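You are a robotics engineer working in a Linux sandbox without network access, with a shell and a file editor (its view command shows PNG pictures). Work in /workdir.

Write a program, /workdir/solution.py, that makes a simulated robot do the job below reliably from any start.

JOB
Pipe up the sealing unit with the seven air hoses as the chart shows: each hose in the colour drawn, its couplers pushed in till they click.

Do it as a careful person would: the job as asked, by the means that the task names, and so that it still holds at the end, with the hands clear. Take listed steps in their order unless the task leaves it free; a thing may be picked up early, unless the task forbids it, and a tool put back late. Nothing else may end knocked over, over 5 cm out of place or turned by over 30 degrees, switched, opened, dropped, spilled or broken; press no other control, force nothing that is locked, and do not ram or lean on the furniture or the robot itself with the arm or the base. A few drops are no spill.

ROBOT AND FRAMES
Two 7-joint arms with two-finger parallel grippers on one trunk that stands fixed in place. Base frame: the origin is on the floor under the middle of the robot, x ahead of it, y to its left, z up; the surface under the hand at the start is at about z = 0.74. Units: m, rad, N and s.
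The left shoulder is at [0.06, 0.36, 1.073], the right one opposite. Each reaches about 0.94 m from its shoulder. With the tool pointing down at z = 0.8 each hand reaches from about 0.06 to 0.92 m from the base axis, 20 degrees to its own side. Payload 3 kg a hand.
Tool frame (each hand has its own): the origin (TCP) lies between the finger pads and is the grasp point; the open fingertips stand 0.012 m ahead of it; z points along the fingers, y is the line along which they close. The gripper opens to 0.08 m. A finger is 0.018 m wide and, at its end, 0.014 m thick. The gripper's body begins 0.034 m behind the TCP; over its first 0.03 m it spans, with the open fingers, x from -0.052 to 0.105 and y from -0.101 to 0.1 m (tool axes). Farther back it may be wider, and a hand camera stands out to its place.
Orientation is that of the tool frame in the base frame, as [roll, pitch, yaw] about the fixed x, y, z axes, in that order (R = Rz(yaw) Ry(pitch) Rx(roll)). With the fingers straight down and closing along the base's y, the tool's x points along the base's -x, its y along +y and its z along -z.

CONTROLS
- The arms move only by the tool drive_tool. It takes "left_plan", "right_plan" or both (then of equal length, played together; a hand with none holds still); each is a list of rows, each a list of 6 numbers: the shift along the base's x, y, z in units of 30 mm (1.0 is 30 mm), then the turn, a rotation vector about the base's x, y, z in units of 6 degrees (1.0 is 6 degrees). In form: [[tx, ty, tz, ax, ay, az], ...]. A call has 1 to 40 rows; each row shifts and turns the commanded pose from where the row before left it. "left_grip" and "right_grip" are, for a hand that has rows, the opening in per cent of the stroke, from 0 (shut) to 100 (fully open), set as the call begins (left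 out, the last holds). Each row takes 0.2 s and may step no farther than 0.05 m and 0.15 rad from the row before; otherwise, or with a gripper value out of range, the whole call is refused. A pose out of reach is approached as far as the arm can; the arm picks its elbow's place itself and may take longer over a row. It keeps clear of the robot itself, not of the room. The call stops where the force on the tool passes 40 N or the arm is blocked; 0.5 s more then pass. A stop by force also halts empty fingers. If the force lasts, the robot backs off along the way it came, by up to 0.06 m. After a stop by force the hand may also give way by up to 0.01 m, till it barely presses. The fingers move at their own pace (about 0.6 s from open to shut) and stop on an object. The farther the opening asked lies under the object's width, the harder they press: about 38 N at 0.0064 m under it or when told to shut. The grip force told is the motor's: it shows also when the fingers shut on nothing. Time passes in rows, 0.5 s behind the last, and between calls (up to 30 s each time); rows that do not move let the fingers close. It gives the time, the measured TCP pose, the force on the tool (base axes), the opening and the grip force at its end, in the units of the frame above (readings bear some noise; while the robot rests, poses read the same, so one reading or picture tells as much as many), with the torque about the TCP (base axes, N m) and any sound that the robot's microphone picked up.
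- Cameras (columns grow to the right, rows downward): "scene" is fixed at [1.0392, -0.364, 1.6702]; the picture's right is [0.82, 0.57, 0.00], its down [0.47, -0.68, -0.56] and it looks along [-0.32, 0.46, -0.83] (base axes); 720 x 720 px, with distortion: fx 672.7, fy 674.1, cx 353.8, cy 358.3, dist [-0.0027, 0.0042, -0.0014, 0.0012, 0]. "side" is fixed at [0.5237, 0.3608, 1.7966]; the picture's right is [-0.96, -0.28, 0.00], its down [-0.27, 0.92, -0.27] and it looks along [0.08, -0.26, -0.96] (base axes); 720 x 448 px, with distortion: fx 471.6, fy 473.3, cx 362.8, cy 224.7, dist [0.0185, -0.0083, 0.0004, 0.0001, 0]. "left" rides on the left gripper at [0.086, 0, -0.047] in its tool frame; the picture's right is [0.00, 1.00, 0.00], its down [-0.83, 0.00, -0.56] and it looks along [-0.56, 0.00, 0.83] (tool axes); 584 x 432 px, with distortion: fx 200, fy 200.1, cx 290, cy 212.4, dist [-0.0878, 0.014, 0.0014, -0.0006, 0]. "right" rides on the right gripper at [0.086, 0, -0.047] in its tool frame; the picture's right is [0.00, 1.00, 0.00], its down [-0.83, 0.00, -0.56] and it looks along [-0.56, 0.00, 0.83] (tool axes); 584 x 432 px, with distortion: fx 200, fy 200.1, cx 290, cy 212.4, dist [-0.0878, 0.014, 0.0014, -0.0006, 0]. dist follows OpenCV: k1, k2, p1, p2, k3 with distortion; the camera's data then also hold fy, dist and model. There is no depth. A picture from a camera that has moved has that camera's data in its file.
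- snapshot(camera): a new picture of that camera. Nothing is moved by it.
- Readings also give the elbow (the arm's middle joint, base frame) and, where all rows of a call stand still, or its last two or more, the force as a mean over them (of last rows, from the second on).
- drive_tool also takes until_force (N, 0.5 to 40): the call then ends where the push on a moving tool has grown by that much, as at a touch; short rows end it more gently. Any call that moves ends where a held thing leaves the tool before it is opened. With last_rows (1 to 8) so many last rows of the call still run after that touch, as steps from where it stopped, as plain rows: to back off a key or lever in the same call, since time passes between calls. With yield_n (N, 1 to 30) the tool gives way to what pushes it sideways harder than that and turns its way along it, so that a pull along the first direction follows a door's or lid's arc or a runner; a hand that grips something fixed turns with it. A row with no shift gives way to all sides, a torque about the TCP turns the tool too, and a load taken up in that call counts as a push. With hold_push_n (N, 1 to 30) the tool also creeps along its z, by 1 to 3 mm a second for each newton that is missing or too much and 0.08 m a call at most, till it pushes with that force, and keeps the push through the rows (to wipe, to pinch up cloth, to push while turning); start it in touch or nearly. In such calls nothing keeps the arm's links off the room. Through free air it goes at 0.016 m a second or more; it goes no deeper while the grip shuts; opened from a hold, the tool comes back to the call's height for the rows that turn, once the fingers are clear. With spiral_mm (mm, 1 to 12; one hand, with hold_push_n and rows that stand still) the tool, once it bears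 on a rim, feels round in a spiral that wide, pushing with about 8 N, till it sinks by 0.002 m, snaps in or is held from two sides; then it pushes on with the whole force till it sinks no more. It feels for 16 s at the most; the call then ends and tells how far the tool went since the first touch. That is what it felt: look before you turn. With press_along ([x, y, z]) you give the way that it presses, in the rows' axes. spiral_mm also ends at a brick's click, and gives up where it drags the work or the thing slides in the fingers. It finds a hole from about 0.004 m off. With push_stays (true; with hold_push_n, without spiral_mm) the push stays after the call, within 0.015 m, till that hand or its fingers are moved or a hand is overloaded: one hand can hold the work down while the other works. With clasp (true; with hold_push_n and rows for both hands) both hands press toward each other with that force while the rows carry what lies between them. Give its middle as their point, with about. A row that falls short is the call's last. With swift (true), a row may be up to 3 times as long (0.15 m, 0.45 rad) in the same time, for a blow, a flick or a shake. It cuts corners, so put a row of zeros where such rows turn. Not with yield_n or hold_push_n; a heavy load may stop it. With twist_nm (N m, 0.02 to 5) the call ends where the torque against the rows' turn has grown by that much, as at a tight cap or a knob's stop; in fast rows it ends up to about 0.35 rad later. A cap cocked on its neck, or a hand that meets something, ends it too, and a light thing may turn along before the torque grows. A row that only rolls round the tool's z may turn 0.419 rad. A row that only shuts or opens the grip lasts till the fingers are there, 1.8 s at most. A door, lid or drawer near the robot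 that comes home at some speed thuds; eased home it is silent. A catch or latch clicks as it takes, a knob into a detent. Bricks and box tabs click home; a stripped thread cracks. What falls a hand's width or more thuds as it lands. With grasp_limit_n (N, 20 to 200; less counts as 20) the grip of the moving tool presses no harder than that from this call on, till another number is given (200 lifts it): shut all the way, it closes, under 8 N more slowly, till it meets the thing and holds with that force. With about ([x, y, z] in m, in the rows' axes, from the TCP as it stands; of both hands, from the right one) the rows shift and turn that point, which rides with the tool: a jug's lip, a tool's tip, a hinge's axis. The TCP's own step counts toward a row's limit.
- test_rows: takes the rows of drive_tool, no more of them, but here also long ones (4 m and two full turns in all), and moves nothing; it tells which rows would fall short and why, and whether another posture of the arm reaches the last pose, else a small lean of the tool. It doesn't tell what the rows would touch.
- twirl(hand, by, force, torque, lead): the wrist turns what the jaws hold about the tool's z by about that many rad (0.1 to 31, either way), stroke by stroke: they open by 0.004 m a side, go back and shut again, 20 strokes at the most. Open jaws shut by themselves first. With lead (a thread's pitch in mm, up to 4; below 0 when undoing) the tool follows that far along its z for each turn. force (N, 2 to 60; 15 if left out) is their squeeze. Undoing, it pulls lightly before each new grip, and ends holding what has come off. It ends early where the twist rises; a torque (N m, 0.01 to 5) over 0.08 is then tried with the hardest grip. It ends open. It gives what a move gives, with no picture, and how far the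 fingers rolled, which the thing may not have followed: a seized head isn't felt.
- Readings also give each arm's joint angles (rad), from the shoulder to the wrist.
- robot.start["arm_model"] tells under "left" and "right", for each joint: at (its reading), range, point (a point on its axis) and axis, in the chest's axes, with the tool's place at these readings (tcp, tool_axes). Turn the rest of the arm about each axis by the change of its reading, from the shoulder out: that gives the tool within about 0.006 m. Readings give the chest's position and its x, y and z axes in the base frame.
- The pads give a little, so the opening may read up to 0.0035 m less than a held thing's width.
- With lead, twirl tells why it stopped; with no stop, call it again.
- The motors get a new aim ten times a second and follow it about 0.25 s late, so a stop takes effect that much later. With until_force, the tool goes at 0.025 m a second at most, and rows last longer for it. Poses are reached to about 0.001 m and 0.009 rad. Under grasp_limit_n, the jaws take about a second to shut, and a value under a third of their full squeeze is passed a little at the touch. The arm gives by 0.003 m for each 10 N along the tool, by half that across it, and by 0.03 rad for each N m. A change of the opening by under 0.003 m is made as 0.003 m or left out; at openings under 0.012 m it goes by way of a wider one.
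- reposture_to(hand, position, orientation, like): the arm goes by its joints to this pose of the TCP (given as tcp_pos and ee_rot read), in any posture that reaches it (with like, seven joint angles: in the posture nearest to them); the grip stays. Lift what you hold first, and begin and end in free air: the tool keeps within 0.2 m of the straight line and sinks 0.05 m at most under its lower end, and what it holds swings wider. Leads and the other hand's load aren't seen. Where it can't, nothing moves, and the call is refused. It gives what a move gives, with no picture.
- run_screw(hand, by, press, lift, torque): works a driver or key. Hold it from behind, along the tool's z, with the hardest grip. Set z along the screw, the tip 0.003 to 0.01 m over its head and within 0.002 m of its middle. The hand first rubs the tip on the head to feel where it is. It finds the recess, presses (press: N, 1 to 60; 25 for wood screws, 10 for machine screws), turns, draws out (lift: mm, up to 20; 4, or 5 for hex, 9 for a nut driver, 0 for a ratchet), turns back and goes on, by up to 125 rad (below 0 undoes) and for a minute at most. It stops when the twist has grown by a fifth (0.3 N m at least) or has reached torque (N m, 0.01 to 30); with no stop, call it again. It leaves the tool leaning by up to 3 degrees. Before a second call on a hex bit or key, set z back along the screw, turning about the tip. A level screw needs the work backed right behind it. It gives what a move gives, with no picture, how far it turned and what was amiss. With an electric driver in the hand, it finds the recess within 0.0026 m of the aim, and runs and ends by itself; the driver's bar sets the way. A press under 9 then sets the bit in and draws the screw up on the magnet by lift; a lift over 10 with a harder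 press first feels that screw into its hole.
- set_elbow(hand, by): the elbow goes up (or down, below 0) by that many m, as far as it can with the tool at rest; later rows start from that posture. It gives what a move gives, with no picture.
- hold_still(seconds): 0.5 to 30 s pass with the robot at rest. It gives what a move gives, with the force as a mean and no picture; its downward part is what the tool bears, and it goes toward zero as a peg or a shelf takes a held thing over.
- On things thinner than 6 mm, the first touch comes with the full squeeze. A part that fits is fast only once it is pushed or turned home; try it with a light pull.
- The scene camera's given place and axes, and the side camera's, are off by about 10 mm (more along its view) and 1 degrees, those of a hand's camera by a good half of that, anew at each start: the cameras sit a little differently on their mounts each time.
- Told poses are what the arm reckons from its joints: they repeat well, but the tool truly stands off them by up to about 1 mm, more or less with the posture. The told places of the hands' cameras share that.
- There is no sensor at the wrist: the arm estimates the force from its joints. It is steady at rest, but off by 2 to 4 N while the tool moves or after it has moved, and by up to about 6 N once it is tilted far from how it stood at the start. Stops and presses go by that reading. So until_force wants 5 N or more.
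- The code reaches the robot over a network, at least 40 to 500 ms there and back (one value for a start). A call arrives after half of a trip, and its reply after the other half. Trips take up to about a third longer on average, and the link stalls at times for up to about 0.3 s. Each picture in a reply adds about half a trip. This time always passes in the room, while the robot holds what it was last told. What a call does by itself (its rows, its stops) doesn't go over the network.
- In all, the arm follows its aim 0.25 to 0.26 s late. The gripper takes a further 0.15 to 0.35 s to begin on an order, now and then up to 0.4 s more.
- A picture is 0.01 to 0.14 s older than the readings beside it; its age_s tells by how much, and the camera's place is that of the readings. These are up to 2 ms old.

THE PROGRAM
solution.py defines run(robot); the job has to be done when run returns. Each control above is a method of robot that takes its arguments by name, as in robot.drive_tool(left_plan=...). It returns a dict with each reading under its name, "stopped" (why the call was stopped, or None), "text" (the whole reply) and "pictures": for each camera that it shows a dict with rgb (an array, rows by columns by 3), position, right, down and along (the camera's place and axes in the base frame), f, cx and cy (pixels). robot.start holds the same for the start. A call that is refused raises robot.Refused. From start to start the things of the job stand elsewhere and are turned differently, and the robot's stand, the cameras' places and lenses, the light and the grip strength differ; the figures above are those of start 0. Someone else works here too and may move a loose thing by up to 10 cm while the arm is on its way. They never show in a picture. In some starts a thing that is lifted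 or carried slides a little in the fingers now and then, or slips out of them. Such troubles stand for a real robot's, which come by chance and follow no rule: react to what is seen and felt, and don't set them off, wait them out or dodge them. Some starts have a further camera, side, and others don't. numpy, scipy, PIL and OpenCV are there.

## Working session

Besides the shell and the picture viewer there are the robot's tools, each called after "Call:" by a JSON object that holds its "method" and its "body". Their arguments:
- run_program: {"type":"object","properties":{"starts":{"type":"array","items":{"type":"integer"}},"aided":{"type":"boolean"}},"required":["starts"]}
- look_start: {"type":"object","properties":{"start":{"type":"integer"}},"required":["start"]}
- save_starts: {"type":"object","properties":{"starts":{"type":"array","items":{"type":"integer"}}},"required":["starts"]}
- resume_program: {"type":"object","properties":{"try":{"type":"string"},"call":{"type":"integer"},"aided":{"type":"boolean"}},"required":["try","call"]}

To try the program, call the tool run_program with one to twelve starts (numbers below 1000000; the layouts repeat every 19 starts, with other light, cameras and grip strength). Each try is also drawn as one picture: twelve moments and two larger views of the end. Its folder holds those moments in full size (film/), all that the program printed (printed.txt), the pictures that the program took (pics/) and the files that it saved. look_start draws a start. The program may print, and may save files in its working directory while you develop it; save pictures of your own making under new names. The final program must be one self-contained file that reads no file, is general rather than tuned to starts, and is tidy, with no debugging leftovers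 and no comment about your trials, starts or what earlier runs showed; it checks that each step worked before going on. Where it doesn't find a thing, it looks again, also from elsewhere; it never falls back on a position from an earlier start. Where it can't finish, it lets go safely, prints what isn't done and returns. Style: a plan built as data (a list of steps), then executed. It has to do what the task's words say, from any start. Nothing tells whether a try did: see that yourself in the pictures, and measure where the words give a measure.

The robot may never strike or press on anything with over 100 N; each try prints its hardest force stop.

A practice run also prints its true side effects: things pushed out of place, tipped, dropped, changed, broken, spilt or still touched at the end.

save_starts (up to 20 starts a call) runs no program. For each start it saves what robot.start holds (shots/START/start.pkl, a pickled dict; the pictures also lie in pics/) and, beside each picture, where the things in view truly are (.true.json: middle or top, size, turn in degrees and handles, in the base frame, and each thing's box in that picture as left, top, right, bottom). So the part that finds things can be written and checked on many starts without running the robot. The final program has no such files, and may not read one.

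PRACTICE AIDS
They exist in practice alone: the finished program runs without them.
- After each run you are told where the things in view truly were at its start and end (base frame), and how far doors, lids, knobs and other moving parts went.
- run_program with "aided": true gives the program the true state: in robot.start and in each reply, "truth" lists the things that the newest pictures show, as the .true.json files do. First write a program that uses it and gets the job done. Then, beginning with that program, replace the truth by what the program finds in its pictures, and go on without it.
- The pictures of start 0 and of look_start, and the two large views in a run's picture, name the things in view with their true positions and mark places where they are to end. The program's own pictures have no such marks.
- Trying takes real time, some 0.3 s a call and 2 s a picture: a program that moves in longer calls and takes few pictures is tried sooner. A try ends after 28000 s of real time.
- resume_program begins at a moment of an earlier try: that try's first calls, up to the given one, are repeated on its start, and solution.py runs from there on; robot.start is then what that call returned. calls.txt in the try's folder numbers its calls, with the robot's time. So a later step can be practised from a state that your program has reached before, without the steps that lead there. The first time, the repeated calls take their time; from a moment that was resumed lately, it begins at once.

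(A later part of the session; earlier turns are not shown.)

```bash
cd /workdir; ls; cat build.sh; wc -l src/*.py; cat src/00_head.py src/10_geom.py src/20_unit.py
```

```text
FINALSURVEY
__pycache__
build.sh
cal.pkl
core.py
det.pkl
dev.py
devrun.py
exp.py
exp_head.py
lv.py
mont.py
pics
runs
shots
solution.py
src
start0
t1.py
t10.py
t11.py
t12.py
t13.py
t14.py
t2.py
t3.py
t4.py
t5.py
t6.py
t7.py
t8.py
t9.py
truth.pkl
v
cd /workdir; cat src/*.py > core.py
   57 src/00_head.py
  107 src/10_geom.py
  115 src/20_unit.py
  153 src/30_see.py
  128 src/40_scene.py
  111 src/50_arm.py
  144 src/60_choose.py
  280 src/70_job.py
 1095 total
"""Pipe up the sealing unit with its seven air hoses.

Places are given in the unit's frame: the origin lies on the table under the mouth of port 4,
x points into the ports, y along the unit to the left, z up. Angles are in degrees.
"""
import itertools
from dataclasses import dataclass, field, replace

import cv2
import numpy as np
from scipy import ndimage, optimize
from scipy.spatial.transform import Rotation

# The piping chart.
CHART = (("1", "B2", "black"), ("2", "B1", "blue"), ("3", "A2", "black"), ("4", "A1", "blue"),
         ("5", "T", "yellow"), ("6", "C2", "black"), ("7", "C1", "blue"))

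# The unit.
PORTS = {"A1": 0.27, "A2": 0.235, "B1": 0.18, "B2": 0.145, "1": 0.09, "2": 0.06, "3": 0.03,
         "4": 0.0, "5": -0.03, "6": -0.06, "7": -0.09, "C1": -0.145, "C2": -0.18, "T": -0.25}
PORT_HEIGHT = 0.042
BUTTONS = np.array([[0.045, 0.2525], [0.045, 0.1625], [0.045, -0.1625]])
BUTTON_HEIGHT = 0.086
UNIT_ENDS = (-0.275, 0.288)
UNIT_HEIGHT = 0.072
TABLE_Z = 0.74

UNIT_BOXES = (((-0.004, 0.12), (-0.297, 0.307), (0.0, 0.009)),
              ((-0.002, 0.11), UNIT_ENDS, (0.0, 0.09)))
TABLE = ((-0.335, 0.15), (-0.6, 0.6))

# The hoses. A coupler's parts: from and to along its axis, radius, and whether it is coloured.
COLOURS = ("black", "blue", "yellow")
HOSE_LENGTH = 0.415
TRACE_STEP = 0.004
SLEEVE_RADIUS = 0.007
COUPLER_PARTS = ((-0.042, -0.018, 0.002, True), (-0.018, -0.009, 0.0036, False),
                 (-0.009, 0.009, SLEEVE_RADIUS, True), (0.009, 0.017, 0.0065, False),
                 (0.017, 0.025, 0.002, False))

# The robot.
SIDES = {"left": 1, "right": -1}
SHOULDER = np.array([0.06, 0.36, 1.073])
STROKE = 0.08
PAD_CORNER = np.array([0.0087, 0.0499, 0.0092])

FINGER_SECTIONS = ((0.013, 0.010, -0.003, 0.015), (-0.006, 0.012, -0.003, 0.017),
                   (-0.036, 0.022, 0.008, 0.062))  # z, half width, and y beyond the opening
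ARM_STRETCH, WRIST_BACK, WRIST_OFFSET = 0.708, 0.207, 0.088
# The low parts of a hand that grasps at the table: from and to ahead of the TCP, half width.
HAND_PARTS = {"body": (-0.04, 0.028, 0.104), "camera": (-0.12, 0.0, 0.025), "box": (0.0, 0.047, 0.03)}

# Handling.
LEAN = 10.0
GRASP_HEIGHT = 0.0138
TRAVEL_HEIGHT = 0.125
HANG_HEIGHT = 0.48

# ---------------------------------------------------------------- geometry and cameras

def wrap(angle):
    return (angle + 180.0) % 360.0 - 180.0


def heading(yaw):
    angle = np.radians(yaw)
    return np.stack([np.cos(angle), np.sin(angle), 0 * angle], -1)


def bearing(vector):
    return float(np.degrees(np.arctan2(vector[1], vector[0])))


def distance(a, b):
    """Distance as seen from above."""
    return np.linalg.norm(np.asarray(a)[..., :2] - np.asarray(b)[..., :2], axis=-1)


def port_mouth(port):
    return np.array([0.0, PORTS[port], PORT_HEIGHT])


def grid(xs, ys, zs):
    """Points of an axis-parallel plane; one of the three arguments is a single number."""
    return np.stack(np.meshgrid(xs, ys, zs, indexing="ij"), -1).squeeze()


def peak(values):
    """Row and column of the highest value, to a fraction of a cell."""
    inner = values[1:-1, 1:-1]
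    i, j = np.add(np.unravel_index(inner.argmax(), inner.shape), 1)
    return [k + np.clip((b - a) / max(4 * m - 2 * a - 2 * b, 1e-9), -1, 1)
            for k, (a, m, b) in ((i, values[i - 1:i + 2, j]), (j, values[i, j - 1:j + 2]))]


class Frame:
    """The unit's frame as it stands in the base frame."""

    def __init__(self, x=0.0, y=0.0, z=0.0, yaw=0.0):
        self.origin, self.yaw = np.array([x, y, z]), yaw
        self.axes = Rotation.from_euler("z", yaw, degrees=True).as_matrix()

    def from_base(self, point):
        return (np.asarray(point) - self.origin) @ self.axes

    def to_base(self, point):
        return np.asarray(point) @ self.axes.T + self.origin


class View:
    """A picture with its camera's pose in a frame, corrected for the mounting error."""

    def __init__(self, picture, frame=Frame(), mount=np.zeros(6)):
        self.picture, self.frame = picture, frame
        u, _, v = np.linalg.svd(np.array([picture[k] for k in ("right", "down", "along")]).T)
        self.origin = frame.from_base(picture["position"] + u @ v @ mount[:3])
        self.axes = frame.axes.T @ u @ v @ Rotation.from_rotvec(mount[3:]).as_matrix()
        self.focal = np.array([picture["f"], picture.get("fy", picture["f"])])
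        self.centre = np.array([picture["cx"], picture["cy"]])
        self.dist = np.array(picture.get("dist", np.zeros(5)), float)

    @property
    def rgb(self):
        return np.asarray(self.picture["rgb"], np.float32)

    def balanced(self):
        """The picture, scaled in each channel so that the table in front of the unit reads 1."""
        table = self.sample(self.rgb, grid(np.arange(-0.3, -0.02, 0.004),
                                           np.arange(-0.5, 0.5, 0.004), 0.0), np.nan)
        return self.rgb / np.nanmedian(table.reshape(-1, 3), 0)

    def from_tool(self, points):
        """Where points that ride on the camera's hand were when the picture was taken."""
        return self.frame.from_base(self.picture["tcp"] + points @ self.picture["tool"].T)

    def faces(self, points):
        return (np.asarray(points) - self.origin) @ self.axes[:, 2] > 0.01

    def project(self, points):
        local = (np.asarray(points) - self.origin) @ self.axes
        depth = np.maximum(local[..., 2], 1e-3)
        x, y = np.clip(local[..., 0] / depth, -4, 4), np.clip(local[..., 1] / depth, -4, 4)
        k1, k2, p1, p2, k3 = self.dist
        r2 = x * x + y * y
        radial = 1 + r2 * (k1 + r2 * (k2 + r2 * k3))
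        bent = np.stack([x * radial + 2 * p1 * x * y + p2 * (r2 + 2 * x * x),
                         y * radial + p1 * (r2 + 2 * y * y) + 2 * p2 * x * y], -1)
        return bent * self.focal + self.centre

    def rays(self, pixels):
        bent = (np.asarray(pixels, float).reshape(-1, 1, 2) - self.centre) / self.focal
        flat = cv2.undistortPointsIter(bent, np.eye(3), self.dist, None, None, (3, 40, 1e-9))
        return np.c_[flat.reshape(-1, 2), np.ones(len(flat))] @ self.axes.T

    def on_level(self, pixels, z):
        rays = self.rays(pixels)
        return self.origin + rays * ((z - self.origin[2]) / np.minimum(rays[:, 2:], -1e-6))

    def sample(self, image, points, outside=0.0):
        """Values of an image that matches this picture, at a two-dimensional array of points."""
        pixels = self.project(points).astype(np.float32)
        return cv2.remap(image, pixels[..., 0], pixels[..., 1], cv2.INTER_LINEAR,
                         borderValue=(outside,) * 3)


# ---------------------------------------------------------------- finding the unit

def unit_from_buttons(picture):
    """Rough poses (x, y, yaw) of the unit, from the three red buttons on its cylinders."""
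    view = View(picture)
    red, green, blue = cv2.split(cv2.GaussianBlur(view.rgb, (0, 0), 0.7))
    mask = (red > 1.7 * green) & (red > 1.7 * blue) & (red > 50)
    _, _, stats, middles = cv2.connectedComponentsWithStats(mask.astype(np.uint8))
    largest = [i + 1 for i in np.argsort(-stats[1:, 4])[:14] if stats[i + 1, 4] > 10]
    if len(largest) < 3:
        return []
    spots = view.on_level(middles[largest], TABLE_Z + BUTTON_HEIGHT)[:, :2]
    poses = []
    for triple in itertools.combinations(spots[np.argsort(-spots[:, 1])], 3):
        yaw = bearing(triple[0] - triple[2]) - 90
        origins = np.array(triple) - BUTTONS @ Frame(yaw=yaw).axes[:2, :2].T
        if np.abs(origins - origins.mean(0)).max() < 0.02 and abs(yaw) < 45:
            poses.append([*origins.mean(0), yaw])
    return poses


def ring_mean(image, inner, outer):
    span = np.arange(-int(outer), int(outer) + 1)
    radius = np.hypot(*np.meshgrid(span, span))
    kernel = ((radius >= inner) & (radius <= outer)).astype(np.float32)
    return cv2.filter2D(image, -1, kernel / kernel.sum())


def find_ports(view, doubt):
    """Pixels of the open ports (dark holes in brass rings), sought within doubt of their places."""
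    cell = 0.0005
    rgb = cv2.GaussianBlur(130 * view.balanced(), (0, 0), 0.5)
    grey = rgb.mean(2)
    brass = (rgb[..., 0] - rgb[..., 2]) / (rgb[..., 0] + rgb[..., 2] + 10)
    ys = np.arange(UNIT_ENDS[0] - doubt, UNIT_ENDS[1] + doubt, cell)
    zs = PORT_HEIGHT + np.arange(-doubt - 0.01, doubt + 0.01, cell)
    rows = {port: int(round((y - ys[0]) / cell)) for port, y in PORTS.items()}
    slack = int(doubt / cell)
    best = None
    for x in np.arange(-doubt, doubt + 1e-6, 0.004):
        plane = grid(x, ys, zs)
        light, tint = view.sample(grey, plane), view.sample(brass, plane)
        hole = 1 - (cv2.GaussianBlur(light, (0, 0), 3) + 1) / (ring_mean(light, 9, 14) + 1)
        ring = ring_mean(np.clip((tint - 0.01) / 0.12, 0, 1), 9, 14)
        score = np.clip(hole, 0, 0.5) * np.clip(2.5 * ring - 1.5, 0, 1)
        spread = cv2.dilate(score, np.ones((9, 9)))
        comb = cv2.blur(sum(spread[r - slack:r + slack + 1] for r in rows.values()), (9, 9))
        if best is None or comb.max() > best[0]:
            best = (comb.max(), x, score, light, np.unravel_index(comb.argmax(), comb.shape))
    _, x, score, light, (shift, column) = best
    dark = -cv2.GaussianBlur(light, (0, 0), 3)
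    found = {}
    for port, row in rows.items():
        top, left = row + shift - slack - 7, max(column - 7, 0)
        window = np.s_[top:top + 15, left:left + 15]
        if score[window].max() > 0.2:
            i, j = peak(dark[window])
            found[port] = view.project([x, ys[0] + (top + i) * cell, zs[0] + (left + j) * cell])
    return found


def find_pad_corners(pictures):
    """Pixels of the outer tip corners of the open gripper's black pads, from several pictures."""
    brightest = np.max([View(picture).rgb.mean(2) for picture in pictures], 0)
    view, corners = View(pictures[0]), {}
    for side in (1, -1):
        guess = view.project(view.from_tool(PAD_CORNER * [1, side, 1]))
        left, top = np.round(guess).astype(int) - 50
        patch = cv2.GaussianBlur(brightest[top:top + 101, left:left + 101], (0, 0), 0.8)[:, ::side]
        pad, around = np.percentile(patch, [2, 25])
        dark = np.clip((0.5 * (pad + around) - patch) / (0.5 * (around - pad)) + 0.5, 0, 1)
        kernel = np.full((13, 13), -1.0, np.float32)
        kernel[6:, :7] = 0.0
        kernel[7:, :6] = 1.0
        kernel[6, 6] = -0.5
        match = cv2.filter2D(dark.astype(np.float32), -1, kernel)
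        if match.max() > 24:
            i, j = peak(match)
            corners[side] = np.array([left + 50 + side * (j - 50), top + i])
    return corners


def calibrate(pictures, frame):
    """Fit the unit's frame and a hand camera's mounting error to the ports and pads it saw."""
    corners = find_pad_corners(pictures)
    spread = np.r_[0.05, 0.05, 0.01, 5.0, [0.007] * 3, [0.012] * 3,
                   np.tile([0.0003] * 3 + [0.001] * 3, len(pictures))]
    prior = np.r_[frame.origin, frame.yaw, np.zeros(len(spread) - 4)]

    def misfit(scaled, sightings):
        values = prior + scaled * spread
        errors, pads = [], {side: [] for side in corners}
        for picture, ports, jitter in zip(pictures, sightings, values[10:].reshape(-1, 6)):
            view = View(picture, Frame(*values[:4]), values[4:10] + jitter)
            errors += [(view.project(port_mouth(p)) - pixel) / 0.15 for p, pixel in ports.items()]
            view = View(picture, mount=values[4:10])
            for side in corners:
                pads[side].append(view.project(view.from_tool(PAD_CORNER * [1, side, 1])))
        errors += [(np.mean(pads[side], 0) - pixel) / 0.5 for side, pixel in corners.items()]
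        return np.concatenate([*errors, scaled])

    scaled = np.zeros(len(spread))
    for doubt in (0.028, 0.004):
        values = prior + scaled * spread
        sightings = [find_ports(View(picture, Frame(*values[:4]), values[4:10]), doubt)
                     for picture in pictures]
        for loss in ("linear", "soft_l1"):
            fit = optimize.least_squares(misfit, scaled, args=(sightings,), loss=loss, f_scale=3,
                                         max_nfev=25)
            scaled = fit.x
    values = prior + scaled * spread
    sound = sum(len(ports) >= 4 for ports in sightings) >= 3 and np.median(np.abs(fit.fun)) < 1.5
    return Frame(*values[:4]), values[4:10], sound
```

```bash
cd /workdir; cat src/30_see.py src/40_scene.py
```

```text
# ---------------------------------------------------------------- finding hoses and couplers

@dataclass(eq=False)
class Coupler:
    colour: str
    place: np.ndarray
    yaw: float
    score: float = 1.0

    @property
    def tail(self):
        return self.place - 0.02 * heading(self.yaw)


def ramp(values, zero, one):
    return np.clip((values - zero) / (one - zero), 0, 1).astype(np.float32)


def smooth(image, weights, sigma):
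    """Weighted mean over a wide neighbourhood."""
    small = [cv2.GaussianBlur(cv2.resize(part, None, fx=0.25, fy=0.25, interpolation=cv2.INTER_AREA),
                              (0, 0), sigma / 4) for part in (image * weights[..., None], weights)]
    return cv2.resize((small[0] + 1e-4) / (small[1][..., None] + 1e-4), image.shape[1::-1])


def classify(shades):
    """How much each pixel looks like each colour and like steel; the table's shade is 1."""
    red, green, blue = cv2.split(shades)
    tint = (blue - red) / (blue + red + 0.25)
    layers = {"blue": ramp(tint, 0.1, 0.32), "yellow": ramp(tint, -0.1, -0.34)}
    plain = 1 - layers["blue"] - layers["yellow"]
    layers["black"] = plain * ramp(green - 1.7 * np.clip(blue - red, 0, 0.1), 0.72, 0.44)
    layers["steel"] = (plain - layers["black"]) * np.maximum(ramp(blue - red, 0.02, 0.08),
                                                             ramp(green, 1.1, 1.3))
    return layers


def coupler_outlines(place, yaw, pitch=0.0):
    """The two rims of each of a coupler's parts, as an array of parts by points by three."""
    turn = np.linspace(0, 2 * np.pi, 16, endpoint=False)
    rims = [[np.c_[np.full(16, end), radius * np.cos(turn), radius * np.sin(turn)]
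             for end in (back, front)] for back, front, radius, _ in COUPLER_PARTS]
    axes = Rotation.from_euler("ZY", [yaw, -pitch], degrees=True).as_matrix()
    return np.reshape(rims, (-1, 32, 3)) @ axes.T + place


def likeness(outlines, eye, to_pixels, colour, steel):
    """How well a coupler with these outlines explains patches of the colour and steel layers."""
    labels = np.zeros(colour.shape, np.uint8)
    pixels = np.round(16 * to_pixels(outlines)).astype(np.int32)
    for part in np.argsort(-np.linalg.norm(outlines.mean(1) - eye, axis=1)):
        cv2.fillConvexPoly(labels, cv2.convexHull(pixels[part]), int(part) + 1, shift=4)
    drawn = labels > 0
    area, coloured, shiny = (np.bincount(labels[drawn] - 1, weights, len(COUPLER_PARTS))
                             for weights in (None, colour[drawn], steel[drawn]))
    gains = np.where([part[3] for part in COUPLER_PARTS], 2 * coloured - area,
                     0.9 * shiny - 0.3 * area - 0.3 * coloured)
    return gains.sum(), gains / (area + 1)


def climb(merit, start, steps, rounds=3):
    """Pattern search for the highest merit."""
    best, values = merit(start), np.array(start, float)
    for scale in 0.5 ** np.arange(rounds):
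        for _ in range(6):
            trials = [values + sign * scale * step for step in np.diag(steps) for sign in (1, -1)]
            merits = [merit(trial) for trial in trials]
            if max(merits) <= best:
                break
            best, values = max(merits), trials[int(np.argmax(merits))]
    return best, values


class TopView:
    """What one picture shows on the table, as layers with a cell for each square millimetre."""

    CORNER = np.array([-0.42, -0.64])
    POINTS = grid(np.arange(-0.42, 0.2, 0.001), np.arange(-0.64, 0.64, 0.001), 0.004)

    def __init__(self, view):
        self.view = view
        shades = view.sample(cv2.GaussianBlur(view.balanced(), (0, 0), 0.5), self.POINTS, 1.0)
        x, y = self.POINTS[..., 0], self.POINTS[..., 1]
        self.seen = (view.sample(self.open_pixels(), self.POINTS) > 0.99) & (x > TABLE[0][0]) & (
            x < TABLE[0][1]) & (y > TABLE[1][0]) & (y < TABLE[1][1])
        table = smooth(shades, self.seen.astype(np.float32), 30)
        for limit, sigma in ((0.25, 20), (0.12, 12)):
            bare = self.seen & (np.abs(shades / table - 1).max(2) < limit)
            table = smooth(shades, bare.astype(np.float32), sigma)
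        self.shades = shades / table
        self.layers = {name: layer * self.seen for name, layer in classify(self.shades).items()}
        self.couplers = [found for colour in COLOURS for found in self.find_couplers(colour)]

    def open_pixels(self):
        """Where the picture shows neither the gripper nor the unit."""
        view, half = self.view, self.view.picture["opening"] / 2
        solids = [grid(xs, ends, zs) for xs, ys, zs in UNIT_BOXES
                  for ends in itertools.pairwise(np.linspace(*ys, 16))]
        for side in (1, -1):
            sections = [view.from_tool(grid([-x, x], side * (half + np.array(ys)), z))
                        for z, x, *ys in FINGER_SECTIONS]
            solids += [np.array(pair) for pair in itertools.pairwise(sections)]
        mask = np.ones(view.picture["rgb"].shape[:2], np.float32)
        mask[int(view.project(view.from_tool(np.array([0.0, 0.0, -0.028])))[1]):] = 0
        for corners in solids:
            if view.faces(corners).any():
                pixels = np.round(view.project(corners.reshape(-1, 3))).astype(np.int32)
                cv2.fillConvexPoly(mask, cv2.convexHull(pixels), 0)
        return mask

    def cells(self, points):
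        """Column and row of the cells that show these points."""
        rays = np.asarray(points) - self.view.origin
        flat = self.view.origin + rays * (0.004 - self.view.origin[2]) / rays[..., 2:]
        return (flat[..., :2] - self.CORNER)[..., ::-1] * 1000

    def find_couplers(self, colour):
        depth = cv2.distanceTransform((cv2.blur(self.layers[colour], (3, 3)) > 0.5).astype(np.uint8),
                                      cv2.DIST_L2, 5)
        depth, found = cv2.GaussianBlur(depth, (0, 0), 1.5), []
        for _ in range(16):
            row, column = np.unravel_index(depth.argmax(), depth.shape)
            if depth[row, column] < 3.2:
                break
            cv2.circle(depth, (int(column), int(row)), 11, 0, -1)
            coupler = self.fit_coupler(colour, row, column)
            if coupler.score > 0.33 and all(distance(coupler.place, c.place) > 0.012 for c in found):
                found.append(coupler)
        return found

    def fit_coupler(self, colour, row, column):
        shift = np.array([[2.0, 0, 100 - 2 * column], [0, 2.0, 100 - 2 * row]])
        patches = [cv2.warpAffine(self.layers[name], shift, (201, 201)) for name in (colour, "steel")]

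        def judge(values):
            return likeness(coupler_outlines([*values[:2], SLEEVE_RADIUS], values[2]),
                            self.view.origin, lambda p: 2 * self.cells(p) + shift[:, 2], *patches)

        def merit(values):
            return judge(values)[0]

        starts = [np.r_[self.POINTS[row, column, :2], yaw] for yaw in range(0, 360, 10)]
        merits = np.array([merit(start) for start in starts])
        tops = np.flatnonzero(merits == ndimage.maximum_filter1d(merits, 7, mode="wrap"))
        _, values = max((climb(merit, starts[k], [0.001, 0.001, 3.0])
                         for k in tops[np.argsort(-merits[tops])[:2]]), key=lambda fit: fit[0])
        hose, ferrule, sleeve, collar, _ = parts = judge(values)[1]
        coupler = Coupler(colour, np.r_[values[:2], SLEEVE_RADIUS], wrap(values[2]),
                          0.3 * hose + 0.3 * ferrule + 0.5 * sleeve + collar)
        coupler.parts = parts
        return coupler


@dataclass(eq=False)
class Hose:
    """A hose as followed from one of its couplers; the other is None unless it is seen loose."""
    near: Coupler
    far: Coupler | None
    path: np.ndarray
    doubt: float

    def reversed(self):
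        return Hose(self.far, self.near, self.path[::-1], self.doubt)

    @property
    def bend(self):
        """1 if the other leg lies on the left of the near coupler, -1 if on its right."""
        steps = np.diff(self.path[len(self.path) // 3:-len(self.path) // 3], axis=0)
        return np.sign(np.cross(steps[:-1], steps[1:])[:, 2].sum())


class Strand:
    """The likeliest courses of the hose that leaves a coupler, found by beam search."""

    TURNS = np.array([0, 5, -5, 12, -12, 22, -22, 36, -36])

    def __init__(self, coupler, start, evidence, length):
        self.coupler, self.beams = coupler, []
        places = start + np.outer([0, -0.002, 0.002], heading(coupler.yaw + 90)[:2])
        yaws, costs = np.full(3, coupler.yaw + 180.0), np.zeros(3)
        for _ in range(round(length / TRACE_STEP)):
            parents = np.repeat(np.arange(len(yaws)), len(self.TURNS))
            yaws = (yaws[:, None] + self.TURNS).ravel()
            places = places[parents] + TRACE_STEP * heading(yaws)[:, :2]
            costs = ((costs[:, None] + (self.TURNS / 28) ** 2).ravel()
                     + 2 * (1 - Scene.read(evidence, places)) ** 2)
            order = np.argsort(costs)
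            keys = np.round(np.c_[places[order] / 0.002, yaws[order] % 360 / 12]) @ [1e5, 1e2, 1]
            kept = order[np.sort(np.unique(keys, return_index=True)[1])[:400]]
            places, yaws, costs = places[kept], yaws[kept], costs[kept]
            self.beams.append((places, yaws, costs, parents[kept]))

    def path(self, level, index):
        points = []
        for places, _, _, parents in self.beams[level::-1]:
            points.append([*places[index], 0.0])
            index = parents[index]
        return np.array(points[::-1])

    def join(self, other):
        """The best hose that the two strands make where they meet halfway."""
        best = (np.inf,)
        for level in round(HOSE_LENGTH / 2 / TRACE_STEP) + np.arange(-8, 8):
            (here, yaws, costs, _), (there, back, more, _) = self.beams[level], other.beams[level]
            gaps, kinks = distance(here[:200, None], there[:200]), wrap(yaws[:200, None] - back[:200] + 180)
            totals = (costs[:200, None] + more[:200] + ((2 * (level + 1) * TRACE_STEP - HOSE_LENGTH) / 0.014) ** 2
                      + np.minimum((gaps / 0.003) ** 2 + (kinks / 28) ** 2, 12 + gaps / 0.003))
            best = min(best, (totals.min(), level, *np.unravel_index(totals.argmin(), totals.shape)))
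        doubt, level, mine, theirs = best
        return Hose(self.coupler, other.coupler,
                    np.r_[self.path(level, mine), other.path(level, theirs)[-2::-1]], doubt)


class Scene:
    """Top views joined into one; each cell is taken from the view that looks most squarely at it."""

    def __init__(self, views):
        self.tops = [TopView(view) for view in views]
        slants = np.array([distance(TopView.POINTS, top.view.origin) / top.view.origin[2]
                           + 9.0 * ~top.seen for top in self.tops])
        self.seen = slants.min(0) < 1.8
        self.layers = {name: self.seen * np.choose(slants.argmin(0), [top.layers[name] for top in self.tops])
                       for name in (*COLOURS, "steel")}
        self.clutter = np.clip(sum(self.layers[colour] for colour in COLOURS), 0, 1)
        self.couplers = []
        for coupler in sorted((c for top in self.tops for c in top.couplers), key=lambda c: -c.score):
            if all(distance(coupler.place, other.place) > 0.012 for other in self.couplers):
                self.couplers.append(coupler)

    @staticmethod
    def cells(points):
        return np.round((np.asarray(points)[..., :2] - TopView.CORNER)[..., ::-1] * 1000).astype(np.int32)

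    @staticmethod
    def read(layer, points):
        cells = (np.asarray(points)[..., :2] - TopView.CORNER) * 1000
        return ndimage.map_coordinates(layer, np.moveaxis(np.atleast_2d(cells), -1, 0), order=1,
                                       mode="nearest")

    def evidence(self, colour):
        """How likely each cell lies on a hose of this colour; hidden cells count as undecided."""
        own = cv2.GaussianBlur(self.layers[colour], (0, 0), 1.2)
        hidden = cv2.dilate(np.maximum(self.clutter - self.layers[colour], ~self.seen), np.ones((5, 5)))
        evidence = np.maximum(ramp(own, 0.05, 0.7), 0.6 * hidden)
        for coupler in self.couplers:
            self.paint(evidence, coupler, 0.5, 17)
        return evidence

    def paint(self, layer, coupler, value, width):
        ends = [coupler.place + along * heading(coupler.yaw) for along in (-0.008, 0.016)]
        cv2.line(layer, *self.cells(ends).tolist(), value, width)

    def obstacles(self, hose):
        """What lies on the table besides this hose and its near coupler; couplers count most."""
        layer = ramp(self.clutter, 0.3, 0.7)
        cv2.polylines(layer, [self.cells(hose.path)], False, 0, 8)
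        for coupler in self.couplers:
            self.paint(layer, coupler, 3, 13)
        self.paint(layer, hose.near, 0, 19)
        return np.where(self.seen, layer, np.float32(0.08))

    def strand(self, coupler, length=0.6 * HOSE_LENGTH):
        start = coupler.tail[:2]
        if coupler.place[2] > 2 * SLEEVE_RADIUS:
            start = TopView.CORNER + self.tops[0].cells(coupler.tail)[::-1] / 1000
        return Strand(coupler, start, self.evidence(coupler.colour), length)

    def hoses(self, plugged=()):
        """The hoses with a loose or one of the plugged couplers, as followed from either end."""
        strands = [self.strand(coupler) for coupler in (*plugged, *self.couplers)]
        joined = [a.join(b) for a, b in itertools.combinations(strands, 2)
                  if a.coupler.colour == b.coupler.colour]
        hoses, taken = [], set()
        for hose in sorted(joined, key=lambda hose: hose.doubt):
            if hose.doubt < 60 and not taken & {hose.near, hose.far}:
                hoses += [hose, hose.reversed()]
                taken |= {hose.near, hose.far}
        return hoses + [Hose(strand.coupler, None, strand.path(len(strand.beams) - 1, 0), 60)
                        for strand in strands if strand.coupler not in taken]
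```

```bash
cd /workdir; cat src/50_arm.py src/60_choose.py
```

```text
# ---------------------------------------------------------------- moving an arm

def tool_turn(yaw, tilt):
    """Fingers down, camera at the back when facing along yaw, leaning back by tilt."""
    return Rotation.from_euler("ZY", [yaw, 180 - tilt], degrees=True)


def before_port(port, gap, lift=0.0):
    """The pose in which a held coupler lines up with a port, the TCP that far from its mouth."""
    return np.array([-gap, PORTS[port], PORT_HEIGHT + GRASP_HEIGHT - SLEEVE_RADIUS + lift, 0, LEAN])


class Arm:
    """One arm. Its poses are (x, y, z, yaw, tilt); the yaw counts on past a half turn."""

    def __init__(self, robot, hand, frame):
        self.robot, self.hand, self.side = robot, hand, SIDES[hand]
        self.reading, self.mount = robot.start, np.zeros(6)
        self.wrist_range = np.degrees(robot.start["arm_model"][hand]["range"][-1]) + [4, -4]
        self.pose = np.zeros(5)
        self.refer_to(frame)

    def read(self, name):
        return np.array(self.reading[f"{self.hand}_{name}"])

    def refer_to(self, frame):
        self.frame = frame
        self.shoulder = frame.from_base(SHOULDER * [1, self.side, 1])
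        self.adopt_reading()

    def measured(self):
        axes = self.frame.axes.T @ Rotation.from_euler("xyz", self.read("ee_rot")).as_matrix()
        yaw = self.pose[3] + wrap(bearing(-axes[:, 0]) - self.pose[3])
        tilt = -np.degrees(np.arcsin(axes[2, 0]))
        return np.r_[self.frame.from_base(self.read("tcp_pos")), yaw, tilt]

    def adopt_reading(self):
        self.pose = self.measured()
        self.aim = self.read("tcp_pos"), Rotation.from_euler("xyz", self.read("ee_rot"))

    def wrist_yaw(self, place, yaw):
        """The count of this yaw that lies nearest to the middle of the wrist's range."""
        middle = bearing(place[:2] - self.shoulder[:2]) + self.wrist_range.mean()
        return middle + wrap(yaw - middle)

    def reaches(self, *poses):
        x, y, z, yaw, tilt = np.array(poses, float).T
        lean = np.radians(tilt)[:, None]
        along = heading(yaw) * np.sin(lean) - [0, 0, 1] * np.cos(lean)
        wrist = np.c_[x, y, z] - WRIST_BACK * along - self.shoulder
        axial = (wrist * along).sum(1)
        stretch = np.hypot(axial, np.sqrt((wrist ** 2).sum(1) - axial ** 2) - WRIST_OFFSET)
        roll = yaw - np.degrees(np.arctan2(wrist[:, 1], wrist[:, 0]))
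        return bool(np.all((stretch < ARM_STRETCH) & (stretch > 0.21) & (self.side * y > -0.25)
                           & (roll > self.wrist_range[0]) & (roll < self.wrist_range[1])))

    def serves(self, port):
        return self.reaches(before_port(port, 0.008))

    def drive(self, poses, opening=None, **options):
        """Go through the poses, one a row; tell why the call stopped, if it did."""
        rows = []
        for pose in poses:
            aim = self.frame.to_base(pose[:3]), tool_turn(pose[3] + self.frame.yaw, pose[4])
            rows.append([*(aim[0] - self.aim[0]) / 0.03,
                         *(aim[1] * self.aim[1].inv()).as_rotvec(degrees=True) / 6])
            self.aim = aim
        if opening is not None:
            options[f"{self.hand}_grip"] = 100 * opening / STROKE
        self.reading = self.robot.drive_tool(**{f"{self.hand}_plan": np.array(rows).tolist()},
                                             **options)
        self.pose = np.array(poses[-1], float)
        if self.reading["stopped"]:
            gaps = np.array(poses) - self.measured()
            self.pose = poses[np.argmin(np.linalg.norm(gaps[:, :3], axis=1)
                                        + 0.001 * np.abs(wrap(gaps[:, 3])))]
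            self.adopt_reading()
        return self.reading["stopped"]

    def move(self, *waypoints, step=0.04, ease=3, opening=None, **options):
        """Go along straight lines through the waypoints, with eased ends and corners."""
        path = np.array([self.pose, *waypoints], float)
        legs = np.diff(path, axis=0)
        marks = np.r_[0, np.cumsum(np.maximum(np.linalg.norm(legs[:, :3], axis=1) / step,
                                              np.linalg.norm(legs[:, 3:], axis=1) / 7.5))]
        calls = int(marks[-1] // (38 - ease)) + 1
        for first, last in itertools.pairwise(np.linspace(0, marks[-1], calls + 1)):
            ticks = np.pad(np.linspace(first, last, int(last - first) + 2), ease - 1, "edge")
            poses = np.array([np.convolve(np.interp(ticks, marks, values), np.ones(ease) / ease,
                                          "valid") for values in path.T]).T
            stopped = self.drive(poses[1:], opening, **options)
            if stopped:
                return stopped
        return None

    def shift(self, x=0.0, y=0.0, z=0.0, **options):
        return self.move(self.pose + [x, y, z, 0, 0], **options)

    def set_opening(self, opening):
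        self.drive([self.pose], opening)
        return float(self.read("gripper_width"))

    def snapshot(self):
        return {**self.robot.snapshot(camera=self.hand)["pictures"][self.hand],
                "tcp": self.read("tcp_pos"), "opening": self.read("gripper_width"),
                "tool": Rotation.from_euler("xyz", self.read("ee_rot")).as_matrix()}

    def look(self):
        return View(self.snapshot(), self.frame, self.mount)


# ---------------------------------------------------------------- choosing holds and ways

@dataclass(eq=False)
class Hold:
    """A way to take a hose: by its near coupler, or pinched at a point of its path."""
    arm: Arm
    hose: Hose
    pose: np.ndarray
    opening: float
    cost: float
    point: int | None = None


def cheapest(options):
    """The (cost, ...) tuple with the least cost, or None."""
    return min(options, key=lambda option: option[0], default=None)


def rectangle(place, yaw, back, front, half_width, spacing):
    ahead = np.linspace(back, front, round((front - back) / spacing) + 1)
    aside = np.linspace(-half_width, half_width, round(2 * half_width / spacing) + 1)
    return place[:3] + grid(ahead, aside, 0.0).reshape(-1, 3)[:, :2] @ heading(np.array([yaw, yaw + 90]))


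def hand_fits(place, yaw, plugged):
    """Whether a hand can reach the table here without meeting the unit or a plugged coupler."""
    for name, part in HAND_PARTS.items():
        x, y, _ = rectangle(place, yaw, *part, 0.008).T
        if np.any((x > -0.004) & (y > UNIT_ENDS[0] - 0.006) & (y < UNIT_ENDS[1] + 0.006)):
            return False
        if name != "box" and any(np.any((x > -0.03) & (np.abs(y - PORTS[p]) < 0.009)) for p in plugged):
            return False
    x, y, _ = rectangle(place, yaw, -0.012, 0.012, 0.028, 0.008).T
    (front, _), (right, left), _ = UNIT_BOXES[0]
    return not np.any((x > front - 0.004) & (y > right) & (y < left))


def on_table(points, margin):
    x, y = np.atleast_2d(points)[:, :2].T
    return bool(np.all((x > TABLE[0][0] + margin) & (x < -margin) & (np.abs(y) < TABLE[1][1] - 0.06 - margin)))


class Choices:
    """The ways to handle one hose of a scene, each with a cost that stands for its risk."""

    def __init__(self, scene, hose, arms, plugged):
        self.scene, self.hose, self.arms, self.plugged = scene, hose, arms, plugged
        self.obstacles = scene.obstacles(hose)
        self.crowding = self.obstacles.copy()
        if hose.far:
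            scene.paint(self.crowding, hose.far, 0, 19)
        self.crowding = 15 * cv2.blur(cv2.blur(self.crowding, (55, 55)), (55, 55))

    def burden(self):
        """The cost of drawing the hose out from under others."""
        over = Scene.read(self.scene.clutter - self.scene.layers[self.hose.near.colour], self.hose.path)
        beside = Scene.read(cv2.dilate(np.minimum(self.obstacles, 1), np.ones((13, 13))), self.hose.path)
        weights = np.where(np.arange(len(over)) * TRACE_STEP < 0.06, 2.5, 1.0)
        return min(float(weights @ (0.25 * ramp(over, 0.3, 0.7) + 0.015 * beside)), 2.0)

    def hold_at(self, arm, place, yaw, opening, cost, point=None):
        pose = np.array([*place[:2], GRASP_HEIGHT, arm.wrist_yaw(place, yaw), LEAN])
        if not arm.reaches(pose) or not hand_fits(pose, yaw, self.plugged):
            return []
        under = Scene.read(self.obstacles, rectangle(pose, yaw, -0.01, 0.013, opening / 2 + 0.016, 0.0015))
        camera = Scene.read(self.obstacles, rectangle(pose, yaw, -0.11, -0.08, 0.018, 0.004))
        return [Hold(arm, self.hose, pose, opening, cost + 25 * under.mean() + 0.3 * camera.mean(), point)]

    def grasp(self, arm):
        coupler = self.hose.near
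        return min((hold for skew in (0, 8, -8, 16, -16, 24, -24) for hold in self.hold_at(
            arm, coupler.place, coupler.yaw + skew, 0.022 + 0.00022 * abs(skew), (skew / 26) ** 2)),
            key=lambda hold: hold.cost, default=None)

    def pinch(self, arm, favoured, shunned):
        """The best pinch, by preference at the favoured length of hose from the coupler."""
        path, holds = self.hose.path, []
        visible = Scene.read(cv2.dilate(self.scene.layers[self.hose.near.colour], np.ones((3, 3))), path)
        for point in range(5, min(len(path) - 3, round(0.58 * HOSE_LENGTH / TRACE_STEP))):
            nearby = path[point - 3:point + 4] - path[point]
            if visible[point - 2:point + 3].min() < 0.4:
                continue
            cost = 6 * abs(point * TRACE_STEP - favoured) + sum(distance(path[point], s) < 0.02 for s in shunned)
            for flip, skew in itertools.product((0, 180), (0, 15, -15, 30, -30)):
                yaw = bearing(nearby[-1] - nearby[0]) + flip + skew
                opening = 0.011 + 2 * np.abs(nearby @ heading(yaw + 90)).max()
                holds += self.hold_at(arm, path[point], yaw, max(opening, 0.014), cost + (skew / 40) ** 2, point)
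        return min(holds, key=lambda hold: hold.cost + abs(hold.pose[3]) / 600, default=None)

    def takers(self, place, yaw, ports):
        """The arms that could take a coupler that lies about so, and plug it into one of the ports."""
        return [arm for arm in self.arms if any(arm.serves(port) for port in ports) and arm.reaches(
            [place[0] + 0.02, place[1] - 0.03 * arm.side, GRASP_HEIGHT, arm.wrist_yaw(place, yaw), LEAN])]

    def laying(self, hold, port, mate):
        """Cost and way of taking the hose to a port, hanging, so that its far end comes to lie free."""
        root, options = np.array([-0.03, PORTS[port], 0.0]), []
        lifted = np.r_[np.clip(hold.pose[0], -0.17, -0.12), hold.pose[1], HANG_HEIGHT, hold.pose[3:]]
        for side, x, aside in itertools.product((1, -1), (-0.16, -0.19, -0.22, -0.25), np.arange(0.19, 0.39, 0.03)):
            tip = np.array([x, PORTS[port] + side * aside, 0.0])
            span = distance(tip, root) / 0.42
            if span > 0.97 or not on_table(tip, 0.04):
                continue
            knee = root + 0.21 * heading(bearing(tip - root) + side * np.degrees(np.arccos(span)))
            back = (knee - tip) / distance(knee, tip)
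            way = [[*(place + [0.045, 0, 0])[:2], z, 0, LEAN] for place, z in (
                (tip, HANG_HEIGHT), (tip + 0.02 * back, 0.445), (tip + 0.12 * back, 0.39), (knee, 0.3))]
            landing = tip + 0.035 * back
            takers = self.takers(landing, bearing(-back), [mate])
            if hold.arm.reaches(*way):
                cost = (Scene.read(self.crowding, landing)[0] + 3 * abs(x + 0.21)
                        + 1.5 * (side * (PORTS[mate] - PORTS[port]) < 0) + 0.3 * (side != self.hose.bend)
                        + 2.0 * (not takers) + 0.2 * (hold.arm not in takers))
                while not hold.arm.reaches(lifted):
                    lifted += 0.1 * (way[0] - lifted)
                options.append((cost, [lifted, way[0]], way[1:]))
        return cheapest(options)

    def shifting(self, hold, ports, anchor=None):
        """Cost and way of moving the held hose so that its coupler comes to lie free."""
        coupler, options = self.hose.near, []
        reach = 0.0 if hold.point is None else hold.point * TRACE_STEP + 0.04
        moved = np.r_[[hold.pose[:3]], self.hose.path[:2 * (hold.point or 0) + 8:4]] - coupler.place
        for turn, x, y in itertools.product(range(-150, 151, 30), (-0.14, -0.17, -0.2, -0.23, -0.26),
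                                            np.arange(-0.45, 0.46, 0.03)):
            place, yaw = np.array([x, y, 0.0]), coupler.yaw + turn
            points = place + moved[:, :2] @ heading(np.array([turn, turn + 90]))
            if not on_table(points, 0.04) or distance(place, coupler.place) < 0.04:
                continue
            way = [[*(place + (points[0] - place) * np.cos(angle))[:2], GRASP_HEIGHT + 0.012 + reach * np.sin(angle),
                    hold.pose[3] + turn, LEAN] for angle in np.radians([90, 60, 30, 0])]
            way[0][2] += 0.04
            if anchor and np.linalg.norm(np.array(way)[:, :3] - port_mouth(anchor), axis=1).max() > HOSE_LENGTH - reach:
                continue
            cost = 1.5 * Scene.read(self.crowding, place)[0] + 1.5 * distance(place, coupler.place) + abs(turn) / 400
            options.append((cost + 3 * abs(x + 0.19), way, place, yaw))
        for cost, way, place, yaw in sorted(options, key=lambda option: option[0]):
            if (hold.arm.reaches(*way) and self.takers(place, yaw, ports)
                    and hand_fits(np.array(way[-1]), way[-1][3], self.plugged)
                    and hand_fits(place + [0.02, 0, 0], yaw, self.plugged)):
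                return cost, way
        return None
```

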